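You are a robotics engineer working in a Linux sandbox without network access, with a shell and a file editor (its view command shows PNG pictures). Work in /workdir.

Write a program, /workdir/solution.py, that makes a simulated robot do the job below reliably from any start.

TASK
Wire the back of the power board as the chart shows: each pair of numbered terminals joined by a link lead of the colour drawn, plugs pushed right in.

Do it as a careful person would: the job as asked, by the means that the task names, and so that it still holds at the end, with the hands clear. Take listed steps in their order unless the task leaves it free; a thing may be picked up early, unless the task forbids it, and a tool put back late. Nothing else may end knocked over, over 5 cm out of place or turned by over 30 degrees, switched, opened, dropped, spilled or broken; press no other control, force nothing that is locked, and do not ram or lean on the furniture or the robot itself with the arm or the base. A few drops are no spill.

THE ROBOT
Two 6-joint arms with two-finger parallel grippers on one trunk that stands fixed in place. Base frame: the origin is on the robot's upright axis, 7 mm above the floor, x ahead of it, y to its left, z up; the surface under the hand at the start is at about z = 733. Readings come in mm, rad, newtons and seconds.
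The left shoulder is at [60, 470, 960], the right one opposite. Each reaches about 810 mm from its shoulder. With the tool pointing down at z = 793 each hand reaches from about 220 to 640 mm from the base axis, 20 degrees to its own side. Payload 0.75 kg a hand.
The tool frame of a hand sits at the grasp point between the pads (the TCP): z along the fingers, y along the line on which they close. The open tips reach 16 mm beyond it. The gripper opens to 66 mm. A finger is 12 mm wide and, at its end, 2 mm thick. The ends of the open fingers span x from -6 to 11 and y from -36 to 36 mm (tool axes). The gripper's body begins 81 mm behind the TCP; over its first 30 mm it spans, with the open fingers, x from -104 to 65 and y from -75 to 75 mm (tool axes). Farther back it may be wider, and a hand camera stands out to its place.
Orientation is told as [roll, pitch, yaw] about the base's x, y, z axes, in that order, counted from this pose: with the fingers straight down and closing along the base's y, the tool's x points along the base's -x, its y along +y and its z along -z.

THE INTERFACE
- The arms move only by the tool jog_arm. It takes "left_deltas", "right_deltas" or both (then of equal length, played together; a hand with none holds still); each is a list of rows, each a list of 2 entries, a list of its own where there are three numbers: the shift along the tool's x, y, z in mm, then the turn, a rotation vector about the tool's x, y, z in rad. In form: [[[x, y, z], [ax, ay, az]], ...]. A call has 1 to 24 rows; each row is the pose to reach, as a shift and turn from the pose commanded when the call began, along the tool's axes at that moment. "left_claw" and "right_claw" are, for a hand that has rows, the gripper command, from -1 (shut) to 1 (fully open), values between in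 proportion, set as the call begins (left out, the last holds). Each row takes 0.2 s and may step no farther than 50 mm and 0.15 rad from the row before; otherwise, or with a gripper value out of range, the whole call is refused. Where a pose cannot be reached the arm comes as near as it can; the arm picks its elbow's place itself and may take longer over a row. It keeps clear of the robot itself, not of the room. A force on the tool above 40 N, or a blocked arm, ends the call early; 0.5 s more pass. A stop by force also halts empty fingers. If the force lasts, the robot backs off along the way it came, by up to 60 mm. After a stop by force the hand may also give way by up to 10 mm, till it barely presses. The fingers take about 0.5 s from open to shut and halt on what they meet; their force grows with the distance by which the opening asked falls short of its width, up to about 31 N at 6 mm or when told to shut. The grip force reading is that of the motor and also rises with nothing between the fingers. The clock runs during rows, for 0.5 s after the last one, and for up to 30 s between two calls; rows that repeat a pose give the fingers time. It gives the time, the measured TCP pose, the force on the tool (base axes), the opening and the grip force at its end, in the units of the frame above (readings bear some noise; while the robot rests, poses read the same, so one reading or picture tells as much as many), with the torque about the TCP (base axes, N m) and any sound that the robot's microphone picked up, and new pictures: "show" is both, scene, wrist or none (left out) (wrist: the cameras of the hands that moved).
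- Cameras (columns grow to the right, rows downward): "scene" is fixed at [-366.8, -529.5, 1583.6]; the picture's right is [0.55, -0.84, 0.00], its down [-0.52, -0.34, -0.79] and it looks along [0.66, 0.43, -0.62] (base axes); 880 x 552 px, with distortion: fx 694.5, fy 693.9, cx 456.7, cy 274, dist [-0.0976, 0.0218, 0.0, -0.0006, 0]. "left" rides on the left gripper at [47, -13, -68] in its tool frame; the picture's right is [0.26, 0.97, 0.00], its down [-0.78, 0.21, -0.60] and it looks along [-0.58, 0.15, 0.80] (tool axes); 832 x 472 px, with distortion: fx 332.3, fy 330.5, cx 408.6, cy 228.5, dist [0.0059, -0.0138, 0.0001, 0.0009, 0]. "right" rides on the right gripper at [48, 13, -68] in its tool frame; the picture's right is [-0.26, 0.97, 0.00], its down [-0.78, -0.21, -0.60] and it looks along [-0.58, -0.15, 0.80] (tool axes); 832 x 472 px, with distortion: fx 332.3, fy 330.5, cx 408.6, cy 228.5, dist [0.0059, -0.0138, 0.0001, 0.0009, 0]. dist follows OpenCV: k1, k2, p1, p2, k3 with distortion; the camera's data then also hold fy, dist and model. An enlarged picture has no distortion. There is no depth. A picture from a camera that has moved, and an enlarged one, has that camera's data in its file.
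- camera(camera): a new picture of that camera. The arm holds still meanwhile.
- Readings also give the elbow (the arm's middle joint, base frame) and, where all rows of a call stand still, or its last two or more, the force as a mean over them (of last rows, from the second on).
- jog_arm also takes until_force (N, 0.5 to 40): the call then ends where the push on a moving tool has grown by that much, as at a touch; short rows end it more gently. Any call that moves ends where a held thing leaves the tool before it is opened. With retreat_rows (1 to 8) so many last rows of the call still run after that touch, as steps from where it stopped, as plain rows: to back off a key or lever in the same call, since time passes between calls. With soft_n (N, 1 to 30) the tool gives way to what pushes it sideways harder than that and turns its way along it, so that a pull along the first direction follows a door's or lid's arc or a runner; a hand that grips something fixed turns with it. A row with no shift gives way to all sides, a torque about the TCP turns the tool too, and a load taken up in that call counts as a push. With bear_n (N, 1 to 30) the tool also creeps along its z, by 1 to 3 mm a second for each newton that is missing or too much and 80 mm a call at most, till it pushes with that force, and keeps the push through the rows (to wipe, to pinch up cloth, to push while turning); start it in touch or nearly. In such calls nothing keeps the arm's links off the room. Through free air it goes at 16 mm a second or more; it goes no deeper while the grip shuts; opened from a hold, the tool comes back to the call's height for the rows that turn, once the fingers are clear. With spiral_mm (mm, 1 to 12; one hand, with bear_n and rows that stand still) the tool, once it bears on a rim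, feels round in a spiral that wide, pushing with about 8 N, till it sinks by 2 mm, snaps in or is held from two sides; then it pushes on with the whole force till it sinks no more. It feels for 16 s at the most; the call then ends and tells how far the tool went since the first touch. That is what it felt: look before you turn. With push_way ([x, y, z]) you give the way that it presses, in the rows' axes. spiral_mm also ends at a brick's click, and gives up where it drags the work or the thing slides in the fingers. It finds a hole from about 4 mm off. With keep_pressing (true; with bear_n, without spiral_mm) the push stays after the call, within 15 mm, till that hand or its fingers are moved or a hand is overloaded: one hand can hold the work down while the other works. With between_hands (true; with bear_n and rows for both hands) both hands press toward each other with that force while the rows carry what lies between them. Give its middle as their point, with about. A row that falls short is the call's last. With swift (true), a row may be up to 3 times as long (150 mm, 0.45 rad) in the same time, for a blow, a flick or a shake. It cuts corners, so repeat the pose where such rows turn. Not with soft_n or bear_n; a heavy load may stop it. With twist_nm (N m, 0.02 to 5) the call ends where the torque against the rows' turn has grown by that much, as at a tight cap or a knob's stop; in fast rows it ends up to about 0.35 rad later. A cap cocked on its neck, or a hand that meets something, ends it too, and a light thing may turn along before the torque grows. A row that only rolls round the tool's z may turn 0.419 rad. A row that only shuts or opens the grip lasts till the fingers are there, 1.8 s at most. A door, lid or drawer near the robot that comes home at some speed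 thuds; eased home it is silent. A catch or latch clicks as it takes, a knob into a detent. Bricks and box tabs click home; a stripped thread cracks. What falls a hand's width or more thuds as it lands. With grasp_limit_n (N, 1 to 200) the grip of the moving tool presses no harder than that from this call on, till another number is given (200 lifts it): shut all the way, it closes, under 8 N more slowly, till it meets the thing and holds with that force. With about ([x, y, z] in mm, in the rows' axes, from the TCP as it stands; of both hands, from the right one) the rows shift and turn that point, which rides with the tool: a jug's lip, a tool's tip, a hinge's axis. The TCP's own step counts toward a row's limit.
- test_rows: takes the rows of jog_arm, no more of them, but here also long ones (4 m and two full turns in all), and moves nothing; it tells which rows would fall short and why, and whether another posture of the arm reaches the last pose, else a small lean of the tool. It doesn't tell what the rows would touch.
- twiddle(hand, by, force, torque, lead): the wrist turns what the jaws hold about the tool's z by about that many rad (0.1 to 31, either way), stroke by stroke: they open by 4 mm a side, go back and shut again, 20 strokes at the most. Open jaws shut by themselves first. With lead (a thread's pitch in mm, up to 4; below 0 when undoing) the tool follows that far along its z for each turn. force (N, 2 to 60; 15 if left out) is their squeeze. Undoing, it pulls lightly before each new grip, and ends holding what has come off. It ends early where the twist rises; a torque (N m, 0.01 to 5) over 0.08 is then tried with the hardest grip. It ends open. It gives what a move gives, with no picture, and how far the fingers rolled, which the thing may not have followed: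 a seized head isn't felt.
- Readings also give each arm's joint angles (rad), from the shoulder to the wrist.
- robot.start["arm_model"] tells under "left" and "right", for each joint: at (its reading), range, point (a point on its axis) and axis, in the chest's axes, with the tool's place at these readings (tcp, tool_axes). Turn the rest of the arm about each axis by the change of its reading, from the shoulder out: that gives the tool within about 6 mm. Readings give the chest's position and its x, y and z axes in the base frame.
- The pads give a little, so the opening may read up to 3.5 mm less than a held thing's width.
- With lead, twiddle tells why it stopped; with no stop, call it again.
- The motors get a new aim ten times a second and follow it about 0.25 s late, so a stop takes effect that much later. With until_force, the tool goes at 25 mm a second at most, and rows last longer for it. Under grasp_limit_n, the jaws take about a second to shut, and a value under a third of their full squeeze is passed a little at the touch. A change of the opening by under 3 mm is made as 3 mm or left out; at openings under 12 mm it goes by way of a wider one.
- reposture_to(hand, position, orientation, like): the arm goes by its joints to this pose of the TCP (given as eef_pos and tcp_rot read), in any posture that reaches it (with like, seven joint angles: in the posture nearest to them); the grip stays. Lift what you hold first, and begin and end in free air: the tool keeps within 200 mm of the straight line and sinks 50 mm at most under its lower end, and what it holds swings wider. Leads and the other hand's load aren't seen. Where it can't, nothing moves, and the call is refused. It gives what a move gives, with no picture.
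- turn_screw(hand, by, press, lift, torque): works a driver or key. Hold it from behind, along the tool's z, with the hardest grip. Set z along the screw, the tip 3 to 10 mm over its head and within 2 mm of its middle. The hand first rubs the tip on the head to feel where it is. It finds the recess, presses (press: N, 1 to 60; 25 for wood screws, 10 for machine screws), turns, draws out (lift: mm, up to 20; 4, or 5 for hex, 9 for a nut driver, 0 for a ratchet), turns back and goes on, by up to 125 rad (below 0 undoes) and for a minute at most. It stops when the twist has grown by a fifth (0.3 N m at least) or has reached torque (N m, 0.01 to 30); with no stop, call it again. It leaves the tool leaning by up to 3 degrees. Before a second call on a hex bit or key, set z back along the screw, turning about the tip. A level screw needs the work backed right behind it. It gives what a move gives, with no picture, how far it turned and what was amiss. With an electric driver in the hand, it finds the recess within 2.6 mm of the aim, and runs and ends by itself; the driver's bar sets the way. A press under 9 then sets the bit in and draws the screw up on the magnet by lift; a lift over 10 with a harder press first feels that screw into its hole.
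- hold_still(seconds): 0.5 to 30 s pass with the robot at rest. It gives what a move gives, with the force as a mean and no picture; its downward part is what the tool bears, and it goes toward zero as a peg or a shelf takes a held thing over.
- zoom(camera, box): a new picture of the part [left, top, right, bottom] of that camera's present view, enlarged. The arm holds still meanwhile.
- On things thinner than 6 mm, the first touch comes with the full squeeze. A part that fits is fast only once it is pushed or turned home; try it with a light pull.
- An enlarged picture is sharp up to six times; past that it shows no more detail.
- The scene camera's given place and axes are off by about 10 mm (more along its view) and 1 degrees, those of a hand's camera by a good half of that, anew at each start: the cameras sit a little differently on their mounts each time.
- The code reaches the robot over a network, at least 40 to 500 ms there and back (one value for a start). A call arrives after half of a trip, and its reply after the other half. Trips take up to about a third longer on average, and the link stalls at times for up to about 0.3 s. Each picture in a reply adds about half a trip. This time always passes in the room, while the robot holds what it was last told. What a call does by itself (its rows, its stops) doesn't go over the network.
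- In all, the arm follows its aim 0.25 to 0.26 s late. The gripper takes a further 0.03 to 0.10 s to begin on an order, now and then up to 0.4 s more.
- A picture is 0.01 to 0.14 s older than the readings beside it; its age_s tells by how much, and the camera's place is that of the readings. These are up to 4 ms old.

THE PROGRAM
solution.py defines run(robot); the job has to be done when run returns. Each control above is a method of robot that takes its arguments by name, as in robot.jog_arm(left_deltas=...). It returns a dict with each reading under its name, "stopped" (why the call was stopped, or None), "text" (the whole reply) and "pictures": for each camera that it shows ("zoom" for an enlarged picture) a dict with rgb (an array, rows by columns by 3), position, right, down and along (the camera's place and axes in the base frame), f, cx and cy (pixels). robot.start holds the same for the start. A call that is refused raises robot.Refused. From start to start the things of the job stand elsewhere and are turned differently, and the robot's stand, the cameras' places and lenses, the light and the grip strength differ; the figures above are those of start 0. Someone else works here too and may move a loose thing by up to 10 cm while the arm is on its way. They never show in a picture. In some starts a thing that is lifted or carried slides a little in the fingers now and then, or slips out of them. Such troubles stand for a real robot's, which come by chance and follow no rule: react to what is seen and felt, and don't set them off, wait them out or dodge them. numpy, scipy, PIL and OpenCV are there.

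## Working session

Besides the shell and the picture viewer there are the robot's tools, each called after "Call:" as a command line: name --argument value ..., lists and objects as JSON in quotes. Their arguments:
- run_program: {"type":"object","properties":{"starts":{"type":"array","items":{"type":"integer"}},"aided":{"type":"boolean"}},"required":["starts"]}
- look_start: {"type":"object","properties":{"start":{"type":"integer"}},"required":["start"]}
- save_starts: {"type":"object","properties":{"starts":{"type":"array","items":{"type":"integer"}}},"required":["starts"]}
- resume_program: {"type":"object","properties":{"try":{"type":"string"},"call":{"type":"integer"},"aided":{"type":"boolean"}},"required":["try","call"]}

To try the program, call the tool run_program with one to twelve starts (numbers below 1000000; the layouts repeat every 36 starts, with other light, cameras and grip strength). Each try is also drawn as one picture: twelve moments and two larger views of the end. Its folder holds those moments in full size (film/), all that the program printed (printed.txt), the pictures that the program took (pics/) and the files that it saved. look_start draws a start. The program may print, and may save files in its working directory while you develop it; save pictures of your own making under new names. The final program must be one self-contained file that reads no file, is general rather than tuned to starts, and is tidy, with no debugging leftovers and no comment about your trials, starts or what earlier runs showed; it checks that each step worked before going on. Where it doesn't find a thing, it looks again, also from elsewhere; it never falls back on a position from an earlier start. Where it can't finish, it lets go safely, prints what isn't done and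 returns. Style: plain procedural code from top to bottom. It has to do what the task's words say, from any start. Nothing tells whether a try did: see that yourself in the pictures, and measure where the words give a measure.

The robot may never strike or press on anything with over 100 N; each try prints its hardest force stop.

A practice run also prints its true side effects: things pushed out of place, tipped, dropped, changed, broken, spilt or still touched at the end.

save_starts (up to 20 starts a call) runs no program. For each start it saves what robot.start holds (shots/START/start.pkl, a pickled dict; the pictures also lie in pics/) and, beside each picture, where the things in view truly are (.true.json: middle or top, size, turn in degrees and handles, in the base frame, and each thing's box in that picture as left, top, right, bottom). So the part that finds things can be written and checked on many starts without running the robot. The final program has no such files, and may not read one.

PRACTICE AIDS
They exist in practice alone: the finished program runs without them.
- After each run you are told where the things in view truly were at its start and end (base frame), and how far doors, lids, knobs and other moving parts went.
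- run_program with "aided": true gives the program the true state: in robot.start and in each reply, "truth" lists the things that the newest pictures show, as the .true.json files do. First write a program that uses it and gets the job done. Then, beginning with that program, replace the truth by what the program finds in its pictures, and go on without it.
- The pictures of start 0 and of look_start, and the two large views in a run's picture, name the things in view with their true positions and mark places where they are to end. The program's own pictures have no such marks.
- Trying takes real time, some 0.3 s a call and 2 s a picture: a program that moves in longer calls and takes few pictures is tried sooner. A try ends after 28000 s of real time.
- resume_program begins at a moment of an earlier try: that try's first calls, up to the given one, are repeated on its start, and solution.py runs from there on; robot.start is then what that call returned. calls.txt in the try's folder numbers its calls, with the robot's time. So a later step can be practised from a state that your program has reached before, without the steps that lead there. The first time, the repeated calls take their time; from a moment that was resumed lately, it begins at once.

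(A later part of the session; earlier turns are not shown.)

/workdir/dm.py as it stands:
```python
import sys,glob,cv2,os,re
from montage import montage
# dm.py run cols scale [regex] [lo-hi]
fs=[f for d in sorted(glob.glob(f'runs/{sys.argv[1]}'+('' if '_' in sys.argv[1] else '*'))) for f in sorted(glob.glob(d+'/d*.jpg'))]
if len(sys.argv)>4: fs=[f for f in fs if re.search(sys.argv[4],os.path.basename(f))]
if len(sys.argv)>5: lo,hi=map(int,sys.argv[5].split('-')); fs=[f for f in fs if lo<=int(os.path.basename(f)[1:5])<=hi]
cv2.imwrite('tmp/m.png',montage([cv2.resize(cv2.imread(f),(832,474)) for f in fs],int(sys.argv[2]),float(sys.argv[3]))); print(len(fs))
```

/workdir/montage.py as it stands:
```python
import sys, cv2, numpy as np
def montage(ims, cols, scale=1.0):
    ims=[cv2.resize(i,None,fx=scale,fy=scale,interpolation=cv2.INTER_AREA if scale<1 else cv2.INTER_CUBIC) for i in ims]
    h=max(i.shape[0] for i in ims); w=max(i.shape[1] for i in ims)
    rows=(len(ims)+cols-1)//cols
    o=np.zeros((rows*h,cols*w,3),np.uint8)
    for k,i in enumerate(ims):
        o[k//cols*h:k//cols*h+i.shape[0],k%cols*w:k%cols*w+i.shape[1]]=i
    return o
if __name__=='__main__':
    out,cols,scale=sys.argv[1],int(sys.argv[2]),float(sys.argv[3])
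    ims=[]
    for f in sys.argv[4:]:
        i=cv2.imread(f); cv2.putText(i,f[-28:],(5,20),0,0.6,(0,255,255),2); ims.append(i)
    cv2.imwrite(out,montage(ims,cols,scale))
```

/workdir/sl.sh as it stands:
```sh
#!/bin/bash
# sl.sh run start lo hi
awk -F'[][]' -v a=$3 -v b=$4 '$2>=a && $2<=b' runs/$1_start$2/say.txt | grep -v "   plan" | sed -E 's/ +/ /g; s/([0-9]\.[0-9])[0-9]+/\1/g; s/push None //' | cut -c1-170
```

Call:
run_program --starts '[10,2]' --aided true

```text
start 10: the program ran to its end; ended at 2351 s after 1386 calls; force stops 1, the hardest at 42 N; side effects: none; picture: runs/031_start10/film.png
truly, at the start (base frame, mm): yellow link lead middle [619.0, 622.0, 749.0]; yellow link plug middle [543.0, 617.0, 749.0], turned 86.0 degrees; yellow link plug middle [543.0, 627.0, 749.0], turned 83.0 degrees; green link lead middle [502.0, 411.0, 758.0]; green link plug middle [414.0, 428.0, 760.0], turned 28.0 degrees; green link plug middle [405.0, 390.0, 761.0], turned 88.0 degrees; red link lead middle [436.0, 328.0, 758.0]; red link plug middle [382.0, 380.0, 760.0], turned 72.0 degrees; red link plug middle [368.0, 333.0, 760.0], turned 45.0 degrees; black link lead middle [476.0, 319.0, 758.0]; black link plug middle [385.0, 244.0, 760.0], turned 100.0 degrees; black link plug middle [387.0, 282.0, 760.0], turned 93.0 degrees; yellow link lead middle [618.0, -491.0, 746.0]; yellow link plug middle [557.0, -441.0, 749.0], turned 62.0 degrees; yellow link plug middle [542.0, -469.0, 749.0], turned 62.0 degrees; black link lead middle [520.0, -102.0, 757.0]
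truly, at the end (base frame, mm): yellow link lead middle [531.0, 92.0, 823.0]; yellow link plug middle [542.0, 101.0, 804.0], turned 62.0 degrees; yellow link plug middle [533.0, 47.0, 804.0], turned -110.0 degrees; green link lead middle [489.0, 95.0, 823.0]; green link plug middle [542.0, -44.0, 804.0], turned 134.0 degrees; green link plug middle [485.0, 202.0, 804.0], turned 71.0 degrees; red link lead middle [555.0, 176.0, 823.0]; red link plug middle [528.0, 153.0, 804.0], turned -54.0 degrees; red link plug middle [538.0, 204.0, 804.0], turned 90.0 degrees; black link lead middle [448.0, 62.0, 787.0]; black link plug middle [403.0, 42.0, 762.0], turned 40.0 degrees; black link plug middle [502.0, 46.0, 804.0], turned 82.0 degrees; yellow link lead middle [549.0, 53.0, 866.0]; yellow link plug middle [515.0, 99.0, 804.0], turned 26.0 degrees; black link lead middle [477.0, 52.0, 803.0]; black link plug middle [511.0, 203.0, 804.0], turned 117.0 degrees
[193] Socket 8: the left hand lost its plug
[768] Socket 12: the left hand lost its plug
[780] Socket 12: a black plug lies where it cannot be taken
[787] Socket 12: a black plug lies where it cannot be taken
[810] Socket 12: a black plug lies where it cannot be taken
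[822] Socket 12: a plug was not where it had been seen
[843] Socket 12: a plug was not where it had been seen
[854] Socket 12: a plug was not where it had been seen
[865] Socket 12: a plug was not where it had been seen
[1114] Socket 13: a plug would not stay upright
[1195] Socket 12: a black plug lies where it cannot be taken
[1208] Socket 12: a plug was not where it had been seen
[1216] Socket 12: a black plug lies where it cannot be taken
[1241] Socket 12: a plug sits awkwardly in the fingers
[1286] Socket 12: a plug sits askew in the fingers
[1311] Socket 12: a plug's place stayed unclear
[1337] Socket 12: a plug sits askew in the fingers
[1374] Socket 12: a plug sits askew in the fingers
[1386] Not done: 10 to 12 (black)
[1386] fitted 13

start 2: the program ran to its end; ended at 2249 s after 1585 calls; force stops 2, the hardest at 45 N; side effects: none; picture: runs/031_start2/film.png
truly, at the start (base frame, mm): yellow link lead middle [582.0, 331.0, 737.0]; yellow link plug middle [528.0, 388.0, 740.0], turned 55.0 degrees; yellow link plug middle [510.0, 361.0, 740.0], turned 55.0 degrees; green link lead middle [551.0, 204.0, 753.0]; green link plug middle [495.0, 221.0, 751.0], turned 36.0 degrees; green link plug middle [442.0, 251.0, 751.0], turned 74.0 degrees; red link lead middle [509.0, 143.0, 750.0]; red link plug middle [453.0, 197.0, 752.0], turned 35.0 degrees; red link plug middle [459.0, 83.0, 752.0], turned 158.0 degrees; black link lead middle [533.0, 80.0, 748.0]; black link plug middle [438.0, 151.0, 751.0], turned 57.0 degrees; black link plug middle [435.0, 121.0, 751.0], turned 86.0 degrees; yellow link lead middle [538.0, -656.0, 737.0]; yellow link plug middle [519.0, -595.0, 740.0], turned 64.0 degrees; yellow link plug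 middle [446.0, -623.0, 740.0], turned 50.0 degrees; black link lead middle [442.0, -345.0, 749.0]
truly, at the end (base frame, mm): yellow link lead middle [510.0, -181.0, 832.0]; yellow link plug middle [510.0, -107.0, 797.0], turned -114.0 degrees; yellow link plug middle [512.0, -215.0, 794.0], turned -40.0 degrees; green link lead middle [524.0, -120.0, 837.0]; green link plug middle [506.0, -250.0, 794.0], turned 69.0 degrees; green link plug middle [502.0, -3.0, 794.0], turned 142.0 degrees; red link lead middle [520.0, -82.0, 829.0]; red link plug middle [484.0, -103.0, 794.0], turned -162.0 degrees; red link plug middle [504.0, -53.0, 794.0], turned -46.0 degrees; black link lead middle [507.0, -27.0, 796.0]; black link plug middle [528.0, -7.0, 795.0], turned -173.0 degrees; black link plug middle [515.0, 8.0, 791.0], turned -148.0 degrees; yellow link lead middle [532.0, -124.0, 810.0]; yellow link plug middle [536.0, -112.0, 794.0], turned -14.0 degrees; yellow link plug middle [516.0, -161.0, 794.0], turned 81.0 degrees; black link lead middle [470.0, -169.0, 804.0]
[147] Socket 1: a plug sits askew in the fingers
[183] Socket 1: stopped in row 2 (right hand): the held thing left the tool;
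[210] Socket 1: stopped in row 2 (right hand): the held thing left the tool;
[905] Socket 2: something is in the right hand's way
[944] Socket 2: a plug sits awkwardly in the fingers
[990] Socket 2: a plug would not stay upright
[1139] Socket 2: the pin did not go in
[1232] Socket 2: the right hand lost its plug
[1245] Socket 2: a plug was not where it had been seen
[1257] Socket 2: a plug was not where it had been seen
[1447] Socket 2: a plug was not where it had been seen
[1478] Socket 2: a plug was not where it had been seen
[1491] Socket 2: a plug was not where it had been seen
[1503] Socket 2: a black plug lies where it cannot be taken
[1516] Socket 2: a plug was not where it had been seen
[1528] Socket 2: a plug was not where it had been seen
[1564] Socket 2: a plug was not where it had been seen
[1581] Socket 2: a plug was not where it had been seen
[1585] Not done: 2 to 14 (black)
[1585] fitted 12
```

```bash
cd /workdir; ./sl.sh 031 10 745 870 | grep -v " at " | cut -c1-150; python3 dm.py 031_start10 4 0.5 '.' 752-812
```

```text
[750] held angle 48 y 0.9 out 4.8 tip [15.9 0.0 24.2] s38 w 8.1 world y-40 t26 truth[408.0, 197.0, 820.0] y-169.0 t30
[754] held angle 49 y 0.7 out 4.9 tip [15.8 -0.0 24.5] s22 w 8.1 world y79 t1 truth[503.0, -11.0, 828.0] y-106.0 t6
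[754] ring 12 [ 0.7 -0.0 0. ]
[768] !! Socket 12: the left hand lost its plug
[773] === FIT black 12 left
[776] confirm black [-69.4 145.9 -23.0] [-0. 1. -0.0] s66 t87 moved [-13.8 1.5 22.4 ] 
[776] survey left black [-164. 140. -47.] [([-69, 146], 0.6)]
[776] chosen [-69. 146. -23.] left
[780] inspect black [-65.2 145.3 -28.3] [ 0.0 0.9 -0.2] s30 t78 moved [ 3.9 -0.3 -4.9] 
[780] !! Socket 12: a black plug lies where it cannot be taken
[784] === FIT black 12 left
[787] confirm black [-66.4 144.8 -23.2 ] [-0.0 1. 0.0] s22 t94 moved [-0.4 0.0 10.9] 
[787] survey left black [-70. 133. -35.] [([-66, 145], 0.2)]
[787] chosen [-66. 145. -23.] left
[787] !! Socket 12: a black plug lies where it cannot be taken
[790] === FIT black 12 left
[793] confirm NONE black [-65. 131. -35.] 0.6
[794] confirm NONE black [-229. 30. -35.] 0.5
[795] confirm NONE black [-229. 95. -35.] 0.5
[796] confirm NONE black [-244. 64. -35.] 0.5
[797] confirm NONE black [ -8. -18. -35.] 0.6
[797] survey left black [-66. 132. -35.] []
[800] confirm black [-50.9 148.4 -58.3] [-0.0 1. -0.0] s30 t87 moved [ 12.4 4.5 -22.3] 
[800] survey left black [-120. 80. -35.] [([-51, 148], 0.3)]
[800] chosen [-51. 148. -58.] left
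[805] inspect black [-70.4 136.1 -23.7] [-0.0 1. 0.0] s30 t91 moved [-18.1 -12.3 32.8 ] 
[810] inspect black [-65.6 145.7 -28.4] [ 0.0 1. -0.0] s34 t85 moved [ 4.2 9.3 -4.5] 
[810] !! Socket 12: a black plug lies where it cannot be taken
[814] === FIT black 12 left
[817] confirm NONE black [-65. 132. -35.] 0.6
[818] confirm black [-233.6 63.5 -46.9] [-0.1 0.9 0.0] s25 t91 moved [ -5.0 -6.0 -11.6] 
[818] survey left black [-51. 136. -35.] [([-234, 64], 0.2)]
[818] chosen [-234. 64. -47.] left
[822] inspect NONE black [-233. 51. -47.] 0.2
[822] !! Socket 12: a plug was not where it had been seen
[826] === FIT black 12 left
[829] confirm NONE black [-354. 43. -47.] 0.5
[830] confirm NONE black [-337. 16. -47.] 0.5
[831] confirm NONE black [-243. -111. -47.] 0.5
[832] confirm NONE black [-52. 16. -47.] 0.7
[833] confirm NONE black [-338. 68. -47.] 0.4
[834] confirm NONE black [-240. -151. -47.] 0.5
[835] confirm NONE black [-51. -90. -47.] 0.7
[835] survey left black [-233. 51. -47.] []
[838] confirm NONE black [-256. 27. -35.] 0.6
[839] confirm black [-283.7 62.9 -38.8 ] [-0.3 -0.0 -0.9] s28 t18 moved [-16.5 -26.5 -3.8] 
[839] survey left black [-120. 80. -35.] [([-284, 63], 0.2)]
[839] chosen [-284. 63. -39.] left
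[843] inspect NONE black [-280. 64. -26.] 0.2
[843] !! Socket 12: a plug was not where it had been seen
[847] === FIT black 12 left
[850] confirm black [-292.2 229.5 -39.4] [ 0.1 0.4 -0.8] s24 t30 moved [-43.3 -18.2 6.8] 
[850] survey left black [-280. 64. -47.] [([-292, 230], 0.2)]
[850] chosen [-292. 230. -39.] left
[854] inspect NONE black [-295. 223. -28.] 0.2
[854] !! Socket 12: a plug was not where it had been seen
[858] === FIT black 12 left
[861] confirm black [-73.4 147.2 -23.1] [ 0.4 0.7 -0.4] s25 t66 moved [-22.7 7.9 22.3] 
[861] survey left black [-295. 223. -47.] [([-73, 147], 0.2)]
[861] chosen [-73. 147. -23.] left
[865] inspect NONE black [-80. 137. -18.] 0.2
[865] !! Socket 12: a plug was not where it had been seen
20
```

View /workdir/tmp/m.png

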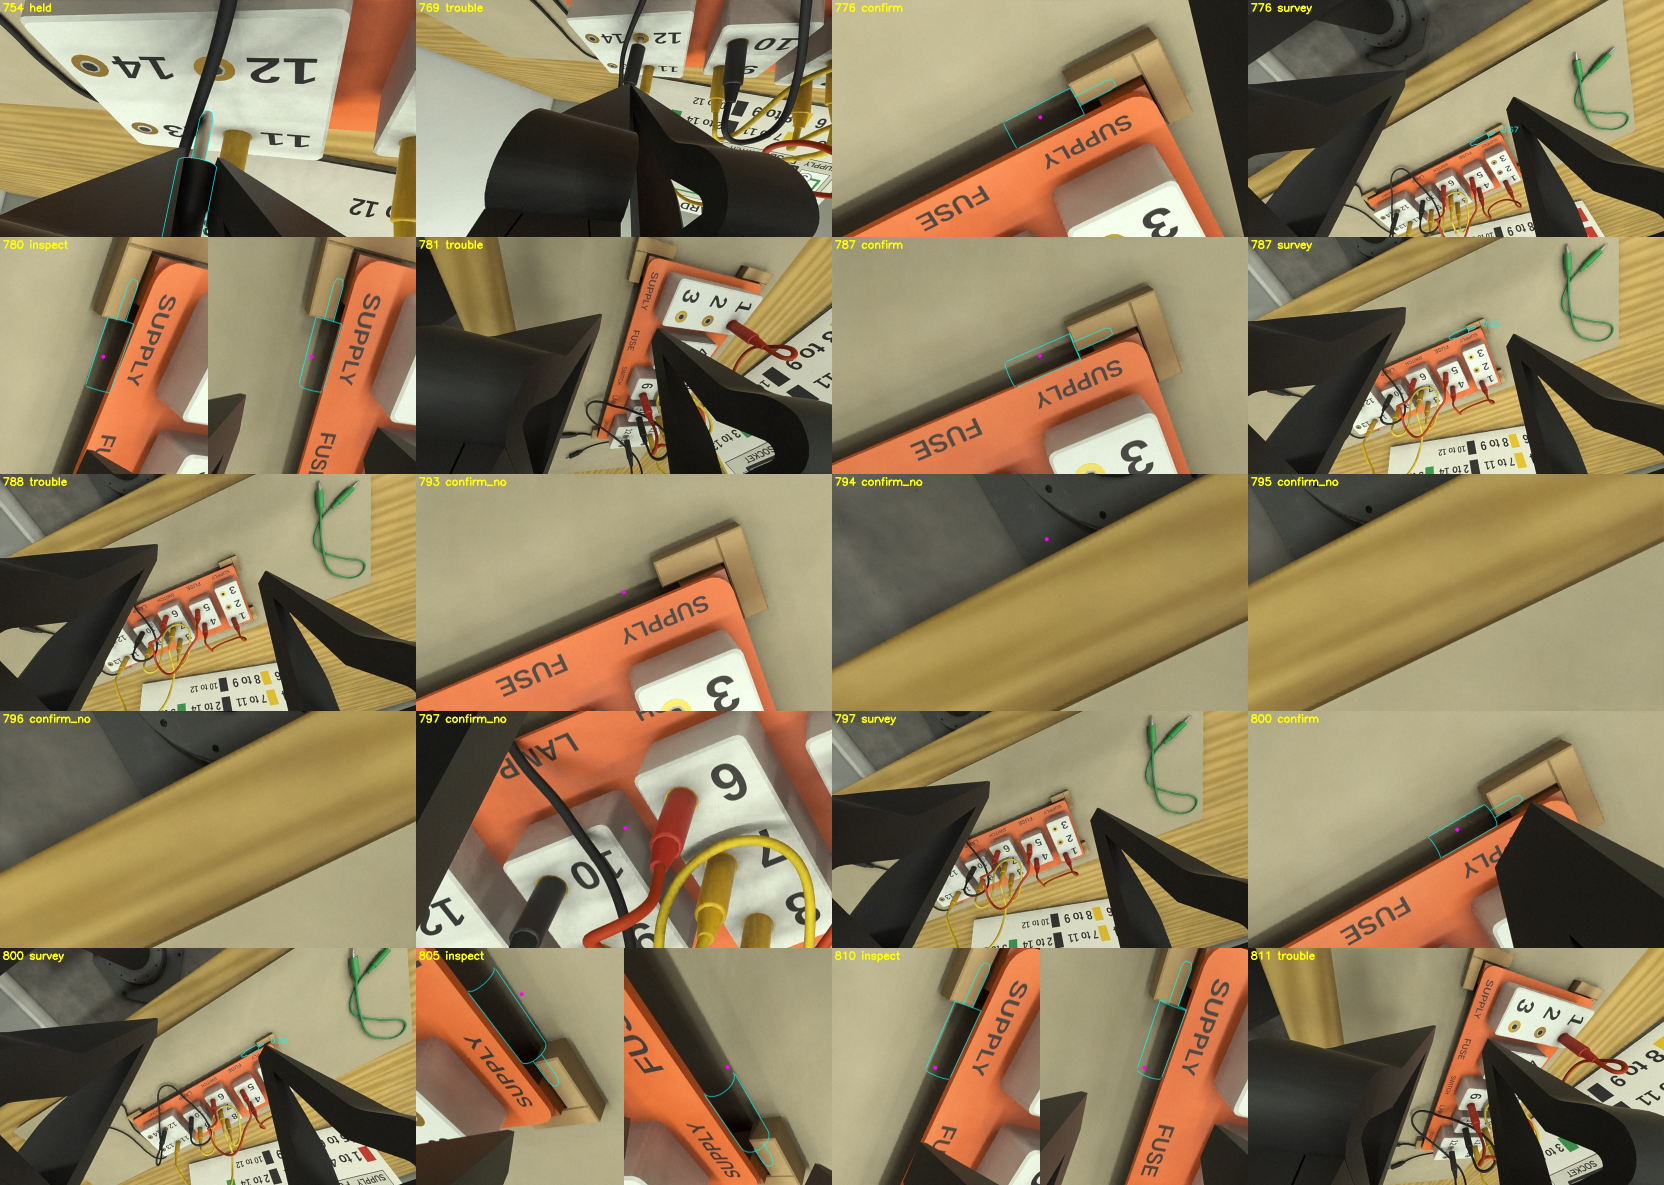

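```bash
cd /workdir && ./sl.sh 031 10 690 770 | cut -c1-140 | grep -v "^\[7[0-4].\] at"; grep stock runs/031*/say.txt; python3 dm.py 031_start10 4 0.5 'held|insp|trouble' 690-770;  cp tmp/m.png tmp/m1.png; ./sl.sh 031 2 60 260 | grep -v " at " | cut -c1-150; python3 dm.py 031_start2 4 0.5 '.' 130-222
```

```text
[691] at [-20.7 -26.9 50.0] miss [ 0.0 0.1 -0.9] F [7.7, -8.2, -2.2] w 16.3
[692] SEATED gap 1.1 [([503.0, 45.0, 804.0], 0)]
[692] === FIT black 12 left
[695] confirm black [-173.5 148.7 -37.8 ] [-0.7 0.6 0. ] s64 t90 moved [ 0.0 -1.2 -2.9] truth d[-4, 2, 2] t90
[695] survey left black [-125. 222. -35.] [([-174, 149], 0.6)]
[695] chosen [-174. 149. -38.] left
[696] at [-148.6 182.4 14.3] miss [-0.5 0.2 -1.0] F [1.4, -2.0, 1.9] w 33.7
[698] at [-175.3 149.1 -5.1] miss [ 0.0 -1.0 -0.5] F [1.3, -2.1, 2.5] w 33.7
[699] inspect black [-174.0 148.9 -36.1] [-0.7 0.6 0. ] s83 t90 moved [-0.4 0.1 1.5] truth d[-3, 1, 1] t90
[703] inspect black [-174.2 148.8 -34.6] [-0.7 0.6 -0. ] s73 t90 moved [-0.2 -0.1 1.4] truth d[-3, 1, -1] t90
[710] picked True w 8.1
[711] held angle 87 y -0.6 out 3.9 tip [20.4 -0.1 14.6] s47 w 8.1 world y86 t87 truth[359.0, 205.0, 803.0] y-93.0 t88
[711] swivel to 21 ()
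[723] held angle 66 y 2.0 out 4.3 tip [19.0 0.1 19.3] s31 w 8.1 world y-41 t41 truth[406.0, 195.0, 820.0] y172.0 t47
[723] swivel to 21 ()
[732] held angle 63 y 1.3 out 4.8 tip [17.7 0.4 22.6] s37 w 8.1 world y-42 t38 truth[410.0, 200.0, 819.0] y173.0 t41
[732] swivel to 21 ()
[741] held angle 58 y 1.0 out 4.7 tip [17.6 0.1 22.2] s39 w 8.1 world y-38 t34 truth[408.0, 194.0, 819.0] y-179.0 t39
[741] swivel to 21 ()
[750] held angle 48 y 0.9 out 4.8 tip [15.9 0.0 24.2] s38 w 8.1 world y-40 t26 truth[408.0, 197.0, 820.0] y-169.0 t30
[751] at [-65.3 -93.6 47.2] miss [-0.0 -0.9 2.5] F [-3.1, 6.0, -0.3] w 8.1
[752] at [ -9.4 -89.3 34.6] miss [ 0.7 3.3 -2.5] F [-2.1, 4.1, 2.1] w 8.1
[753] at [ -9.8 -92.3 8.8] miss [ 0.3 0.4 -0.3] F [-4.5, 6.2, 3.2] w 8.1
[754] held angle 49 y 0.7 out 4.9 tip [15.8 -0.0 24.5] s22 w 8.1 world y79 t1 truth[503.0, -11.0, 828.0] y-106.0 t6
[754] ring 12 [ 0.7 -0.0 0. ]
[755] at [-15.6 -90.9 2.0] miss [-0.1 -1.0 -0.1] F [4.6, -8.8, -4.4] w 8.1
[756] at [-15.7 -91.8 -2.0] miss [-0.3 -1.9 2.6] push [0. 0. 0.] F [0.6, 0.1, 3.8] w 8.1
[757] at [-16.4 -93.3 0.5] miss [-0.6 -1.5 -1.4 ] push [0. 0. 0.] F [-0.1, 0.0, -4.4] w 8.1
[758] at [-11.0 -92.3 -0.5] miss [-0.0 -0. -1.4] F [-6.1, 7.1, 1.4] w 8.1
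[759] at [-11.1 -92.8 -5.1] miss [-0.1 -0.5 0.4 ] push [-0. -0. -1.5] F [0.2, 1.0, 5.6] w 8.1
[760] at [-11.1 -93.1 -6.3] miss [ 0.0 -0.2 1.3] push [-0. -0. -4.] F [-5.0, 5.6, 8.0] w 8.1
[761] at [-11.2 -92.4 -8.4] miss [-0.1 0.4 0.4] push [-0. -0. -8.] F [-1.7, 3.7, 13.1] w 8.1
[762] at [-11.0 -92.3 -8.6] miss [0.0 0.5 2.3 ] push [ -0. -0. -12.] F [-2.5, 2.0, 20.2] w 8.1
[763] at [-11.5 -92.8 -8.8] miss [-0.4 -0.4 -0.1] push [0. 0. 0.] F [0.8, -1.8, 0.2] w 8.1
[765] at [-12.6 -92.3 20.5] miss [-0.9 -0.3 0.9] F [0.2, -0.8, -3.6] w 15.2
[766] at [-11.4 -92.3 21.7] miss [ 0.2 -0.3 2.2] F [-1.1, 2.1, 2.0] w 15.2
[767] at [-12.1 -91.3 19.2] miss [-0.5 0.6 -0.3] F [-4.4, 6.9, 1.6] w 15.2
[768] !! Socket 12: the left hand lost its plug
runs/031_start10/say.txt:[61] stock {('red', 'right'): [[-142, -317], [-80, -295]], ('yellow', 'right'): [[21, -550]], ('black', 'right'): [[-100, -254]], ('red', 'left'): [[-144, 274], [-126, 325]], ('black', 'left'): [[-125, 222]], ('green', 'left'): [[-101, 335], [-91, 372]], ('yellow', 'left'): [[56, 577], [54, 566]]}
runs/031_start2/say.txt:[60] stock {('red', 'right'): [[-61, -324], [-149, -290]], ('yellow', 'right'): [[32, -536]], ('black', 'right'): [[-158, -217], [-126, -251]], ('red', 'left'): [[-88, 219], [-116, 335]], ('yellow', 'left'): [[-86, 520], [-71, 551]], ('black', 'left'): [[-122, 283], [-120, 252]], ('green', 'left'): [[-136, 392], [-75, 368]]}
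9
[60] stock {('red', 'right'): [[-61, -324], [-149, -290]], ('yellow', 'right'): [[32, -536]], ('black', 'right'): [[-158, -217], [-126, -251]], ('red'
[60] === FIT red 4 right
[64] confirm red [ -67.6 -313.5 -35.9] [-0.3 0.9 0.0] s76 t90 moved [ 0.7 1.3 -1.2] 
[65] confirm red [-157.7 -280.3 -35.9] [-0.5 0.8 -0. ] s73 t90 moved [ 0.5 0.8 -1.2] 
[65] survey right red [-105. -307. -35.] [([-68, -314], 0.7), ([-158, -280], 0.7)]
[65] chosen [-158. -280. -36.] right
[69] inspect red [-157.7 -280.6 -35.5] [-0.5 0.8 -0. ] s77 t90 moved [-0.0 -0.2 0.4] 
[76] picked True w 7.8
[82] held angle 90 y 0.3 out 15.9 tip [32.2 0.0 12.9] s79 w 7.8 world y-225 t90 
[82] swivel to 13 ()
[91] held angle 20 y -0.0 out 17.5 tip [13.4 -0.2 40.0] s82 w 8.0 world y-55 t19 
[95] held angle 20 y -0.0 out 18.2 tip [13.1 -0.2 40.8] s75 w 8.0 world y-15 t0 
[95] ring 4 [0.0 0.4 0. ]
[121] SEATED gap 1.4 []
[121] === FIT red 1 right
[124] confirm red [-117.7 48.9 -35.5] [-0.8 0.5 -0.3 ] s87 t73 moved [-0.3 0.2 -0.8] 
[124] survey right red [-125. 25. -35.] [([-118, 49], 0.8)]
[124] chosen [-118. 49. -36.] right
[128] inspect red [-118.1 48.4 -35.1] [-0.8 0.5 -0.2] s84 t76 moved [-0.4 -0.4 0.3] 
[136] picked True w 8.0
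[137] held angle 76 y 0.4 out 15.5 tip [31.2 0.0 17.3] s78 w 8.0 world y58 t76 
[137] swivel to 25 ()
[147] held angle 112 y 0.6 out 14.5 tip [29.1 0.0 1.5] s68 w 8.0 world y-172 t82 
[147] !! Socket 1: a plug sits askew in the fingers
[157] === FIT red 1 right
[160] confirm red [-146.8 64.3 -37.8] [-0.9 -0.3 -0. ] s59 t90 moved [-0.1 0.3 -3.0] 
[160] survey right red [-125. 78. -35.] [([-147, 64], 0.6)]
[160] chosen [-147. 64. -38.] right
[164] inspect red [-147.1 63.3 -35.7 ] [-0.9 -0.3 0.0] s81 t90 moved [-0.4 -0.8 2.0] 
[172] picked True w 8.0
[173] held angle 91 y 0.1 out 16.0 tip [32.4 -0.3 13.0] s66 w 8.0 world y-247 t91 
[173] swivel to 25 ()
[183] !! Socket 1: stopped in row 2 (right hand): the held thing left the tool; the commanded pose is now the measured one
[188] === FIT red 1 right
[191] confirm red [-87.7 -97.8 -33.9] [ 0.1 -0.9 -0.0] s112 t89 moved [-0.2 0.2 0.6] 
[191] survey right red [-136. 71. -35.] [([-88, -98], 1.1)]
[191] chosen [-88. -98. -34.] right
[195] inspect red [-86.9 -99.2 -35.0] [ 0.1 -1. -0. ] s85 t90 moved [ 0.4 -1.3 -1.0] 
[201] picked True w 8.0
[202] held angle 91 y 0.7 out 16.8 tip [33.2 -0.0 13.1] s66 w 8.0 world y-175 t91 
[202] swivel to 25 ()
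[210] !! Socket 1: stopped in row 2 (right hand): the held thing left the tool; the commanded pose is now the measured one
[215] === FIT red 1 right
[218] confirm red [-70.7 -94.4 -35.2] [ 0.3 -0.9 -0.0] s98 t88 moved [-0.5 0.8 -0.5] 
[218] survey right red [-91. -85. -35.] [([-71, -94], 0.9)]
[218] chosen [-71. -94. -35.] right
[222] inspect red [-70.3 -94.5 -35.9] [ 0.3 -0.9 -0.0] s102 t89 moved [ 0.3 -0.1 -0.6] 
[229] picked True w 8.0
[230] held angle 38 y 2.9 out 21.6 tip [20.7 1.6 41.5 ] s65 w 8.0 world y-153 t64 
[234] held angle 39 y 1.8 out 21.9 tip [20.6 1.1 42.1] s69 w 8.0 world y-180 t2 
[234] ring 1 [-0.4 -0.2 0. ]
[259] SEATED gap -1.3 []
16
```

View /workdir/tmp/m1.png

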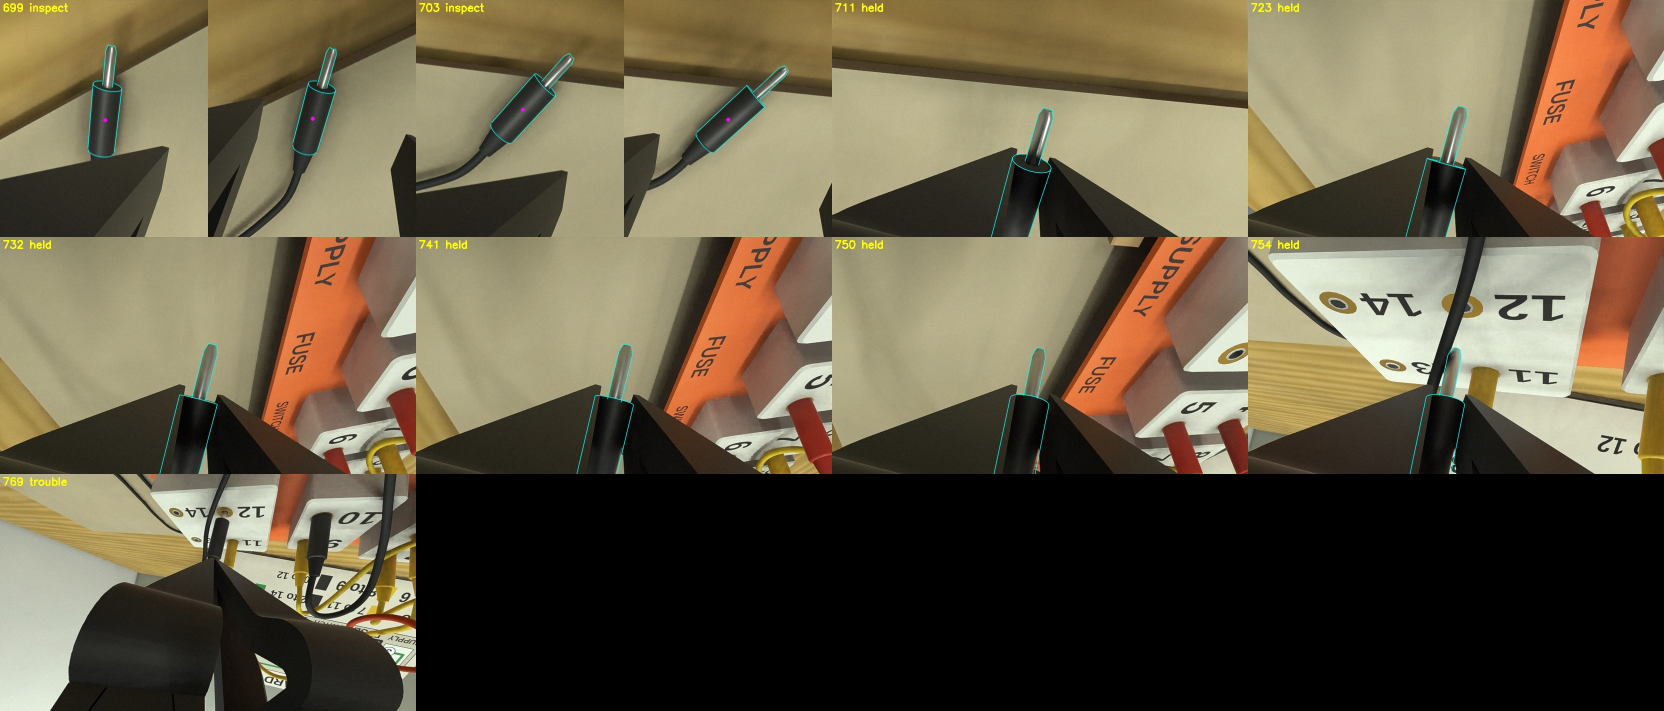

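View /workdir/tmp/m.png

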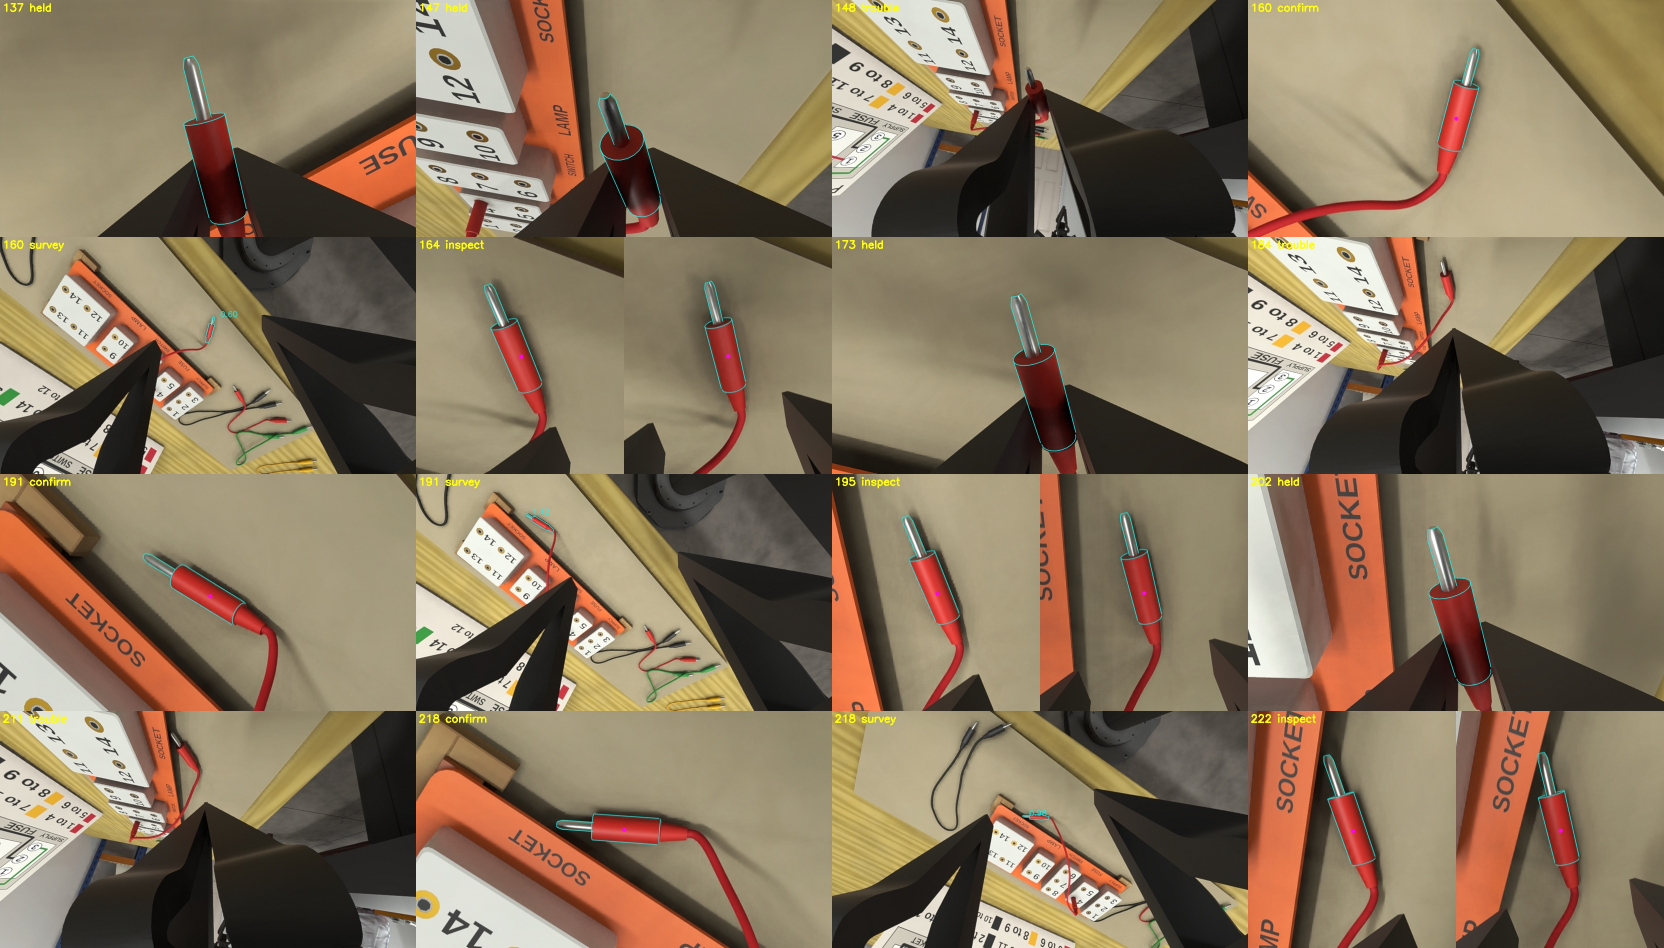

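```bash
cd /workdir && ./sl.sh 031 2 875 1240 | grep -v " at \|confirm\|survey\|chosen" | cut -c1-150; python3 dm.py 031_start2 5 0.4 'held|trouble|board' 860-1240
```

```text
[878] picked True w 7.8
[879] held angle 90 y 0.6 out 16.9 tip [33.2 0.1 12.9] s60 w 7.8 world y69 t90 truth[401.0, -18.0, 795.0] y-110.0 t90
[879] swivel to 21 ()
[889] held angle 30 y -0.2 out 19.3 tip [17.1 -0.4 40.5 ] s85 w 8.0 world y-84 t17 truth[390.0, -231.0, 810.0] y-74.0 t17
[893] held angle 29 y 0.0 out 18.5 tip [17.5 -0.2 39.3] s56 w 8.0 world y-12 t1 truth[523.0, -10.0, 820.0] y-132.0 t0
[893] ring 2 [-0.9 -0.5 0. ]
[905] !! Socket 2: something is in the right hand's way
[909] === FIT black 2 right
[923] inspect black [-88.2 234.7 -36.6] [ 0.0 1. -0.0] s85 t90 moved [ 1. 0.8 -2.1] truth d[-8, 4, 1] t90
[929] picked True w 8.0
[930] held angle 62 y -1.0 out 16.9 tip [27.2 -0.6 30.1] s71 w 8.0 world y-9 t89 truth[466.0, 91.0, 794.0] y-9.0 t91
[930] swivel to 21 ()
[940] held angle 36 y -0.4 out 18.9 tip [18.2 -0.0 39.8] s81 w 8.0 world y-111 t19 truth[390.0, -228.0, 809.0] y-171.0 t19
[944] held angle 63 y -0.2 out 16.1 tip [26.5 -0.1 29.8] s69 w 8.2 world y-226 t25 truth[533.0, -7.0, 842.0] y142.0 t26
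[944] !! Socket 2: a plug sits awkwardly in the fingers
[954] === FIT black 2 right
[962] inspect black [-137.1 77.5 -33.9] [-0.4 -0.8 -0.2] s72 t78 moved [-1.4 -0.7 3.2] truth d[-6, 2, 0] t76
[969] picked True w 8.0
[970] held angle 76 y -0.4 out 19.2 tip [33.7 -0.2 22.6] s68 w 8.0 world y-206 t76 truth[399.0, -26.0, 794.0] y148.0 t76
[970] swivel to 21 ()
[980] held angle 29 y -1.6 out 22.6 tip [17.2 -1.1 44.2] s78 w 8.0 world y-92 t19 truth[389.0, -226.0, 811.0] y147.0 t18
[984] held angle 38 y -0.6 out 20.5 tip [22.0 -0.1 39.1] s62 w 8.0 world y-236 t7 truth[532.0, -7.0, 844.0] y106.0 t8
[987] held angle 49 y -0.7 out 19.2 tip [26.5 -0.1 33.7] s70 w 8.0 world y-227 t8 truth[532.0, -4.0, 844.0] y106.0 t12
[990] held angle 69 y 0.1 out 17.5 tip [30.5 -0.2 25.4] s49 w 8.0 world y-263 t18 truth[530.0, -7.0, 839.0] y75.0 t20
[990] !! Socket 2: a plug would not stay upright
[1000] === FIT black 2 right
[1008] inspect black [-122.4 75.1 -36.1] [-0.8 0.5 -0.2] s80 t74 moved [ 0.3 -0.6 -0.1] truth d[-7, 3, 1] t75
[1016] picked True w 8.0
[1017] held angle 75 y 0.0 out 17.1 tip [31.9 -0.1 21.0] s67 w 8.0 world y57 t75 truth[416.0, -44.0, 795.0] y-129.0 t76
[1017] swivel to 21 ()
[1027] held angle 32 y -0.1 out 19.4 tip [17.1 -0.2 40.8] s83 w 8.0 world y-94 t17 truth[391.0, -232.0, 812.0] y-24.0 t17
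[1031] held angle 38 y -0.2 out 17.4 tip [20.9 -0.1 36.0] s51 w 8.0 world y-223 t4 truth[531.0, -7.0, 841.0] y-74.0 t6
[1033] held angle 42 y 0.7 out 17.6 tip [21.5 0.2 35.9] s34 w 8.0 world y-261 t3 truth[534.0, -12.0, 827.0] y-85.0 t3
[1035] held angle 30 y -0.5 out 15.9 tip [16.9 -0.3 36.7] s-3 w 8.0 world y-80 t13 truth[532.0, -13.0, 823.0] y-103.0 t1
[1035] ring 2 None
[1071] held angle 42 y -0.1 out 16.8 tip [22.6 -0.0 33.9] s38 w 8.0 world y-180 t1 truth[528.0, -16.0, 817.0] y-101.0 t3
[1071] ring 2 None
[1113] held angle 45 y 0.1 out 16.8 tip [23.3 0.0 33.4] s71 w 8.0 world y-269 t3 truth[516.0, 4.0, 821.0] y-98.0 t5
[1113] ring 2 None
[1139] !! Socket 2: the pin did not go in
[1149] === FIT black 2 right
[1157] inspect black [-139.4 82.9 -36.3] [-0.5 -0.8 -0.2] s86 t76 moved [-0.1 -0.2 -0.5] truth d[-7, 2, 2] t76
[1167] picked True w 8.0
[1168] held angle 76 y -0.3 out 19.1 tip [34.5 -0.2 18.9] s68 w 8.0 world y-214 t75 truth[398.0, -20.0, 798.0] y-61.0 t75
[1168] swivel to 21 ()
[1178] held angle 26 y -0.1 out 19.5 tip [17.2 -0.2 40.5] s88 w 8.0 world y-77 t18 truth[386.0, -226.0, 814.0] y-68.0 t18
[1182] held angle 23 y -0.5 out 19.1 tip [17.5 -0.3 40.1] s33 w 8.0 world y-64 t5 truth[531.0, -8.0, 841.0] y-128.0 t3
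[1182] ring 2 None
[1232] !! Socket 2: the right hand lost its plug
[1237] === FIT black 2 right
26
```

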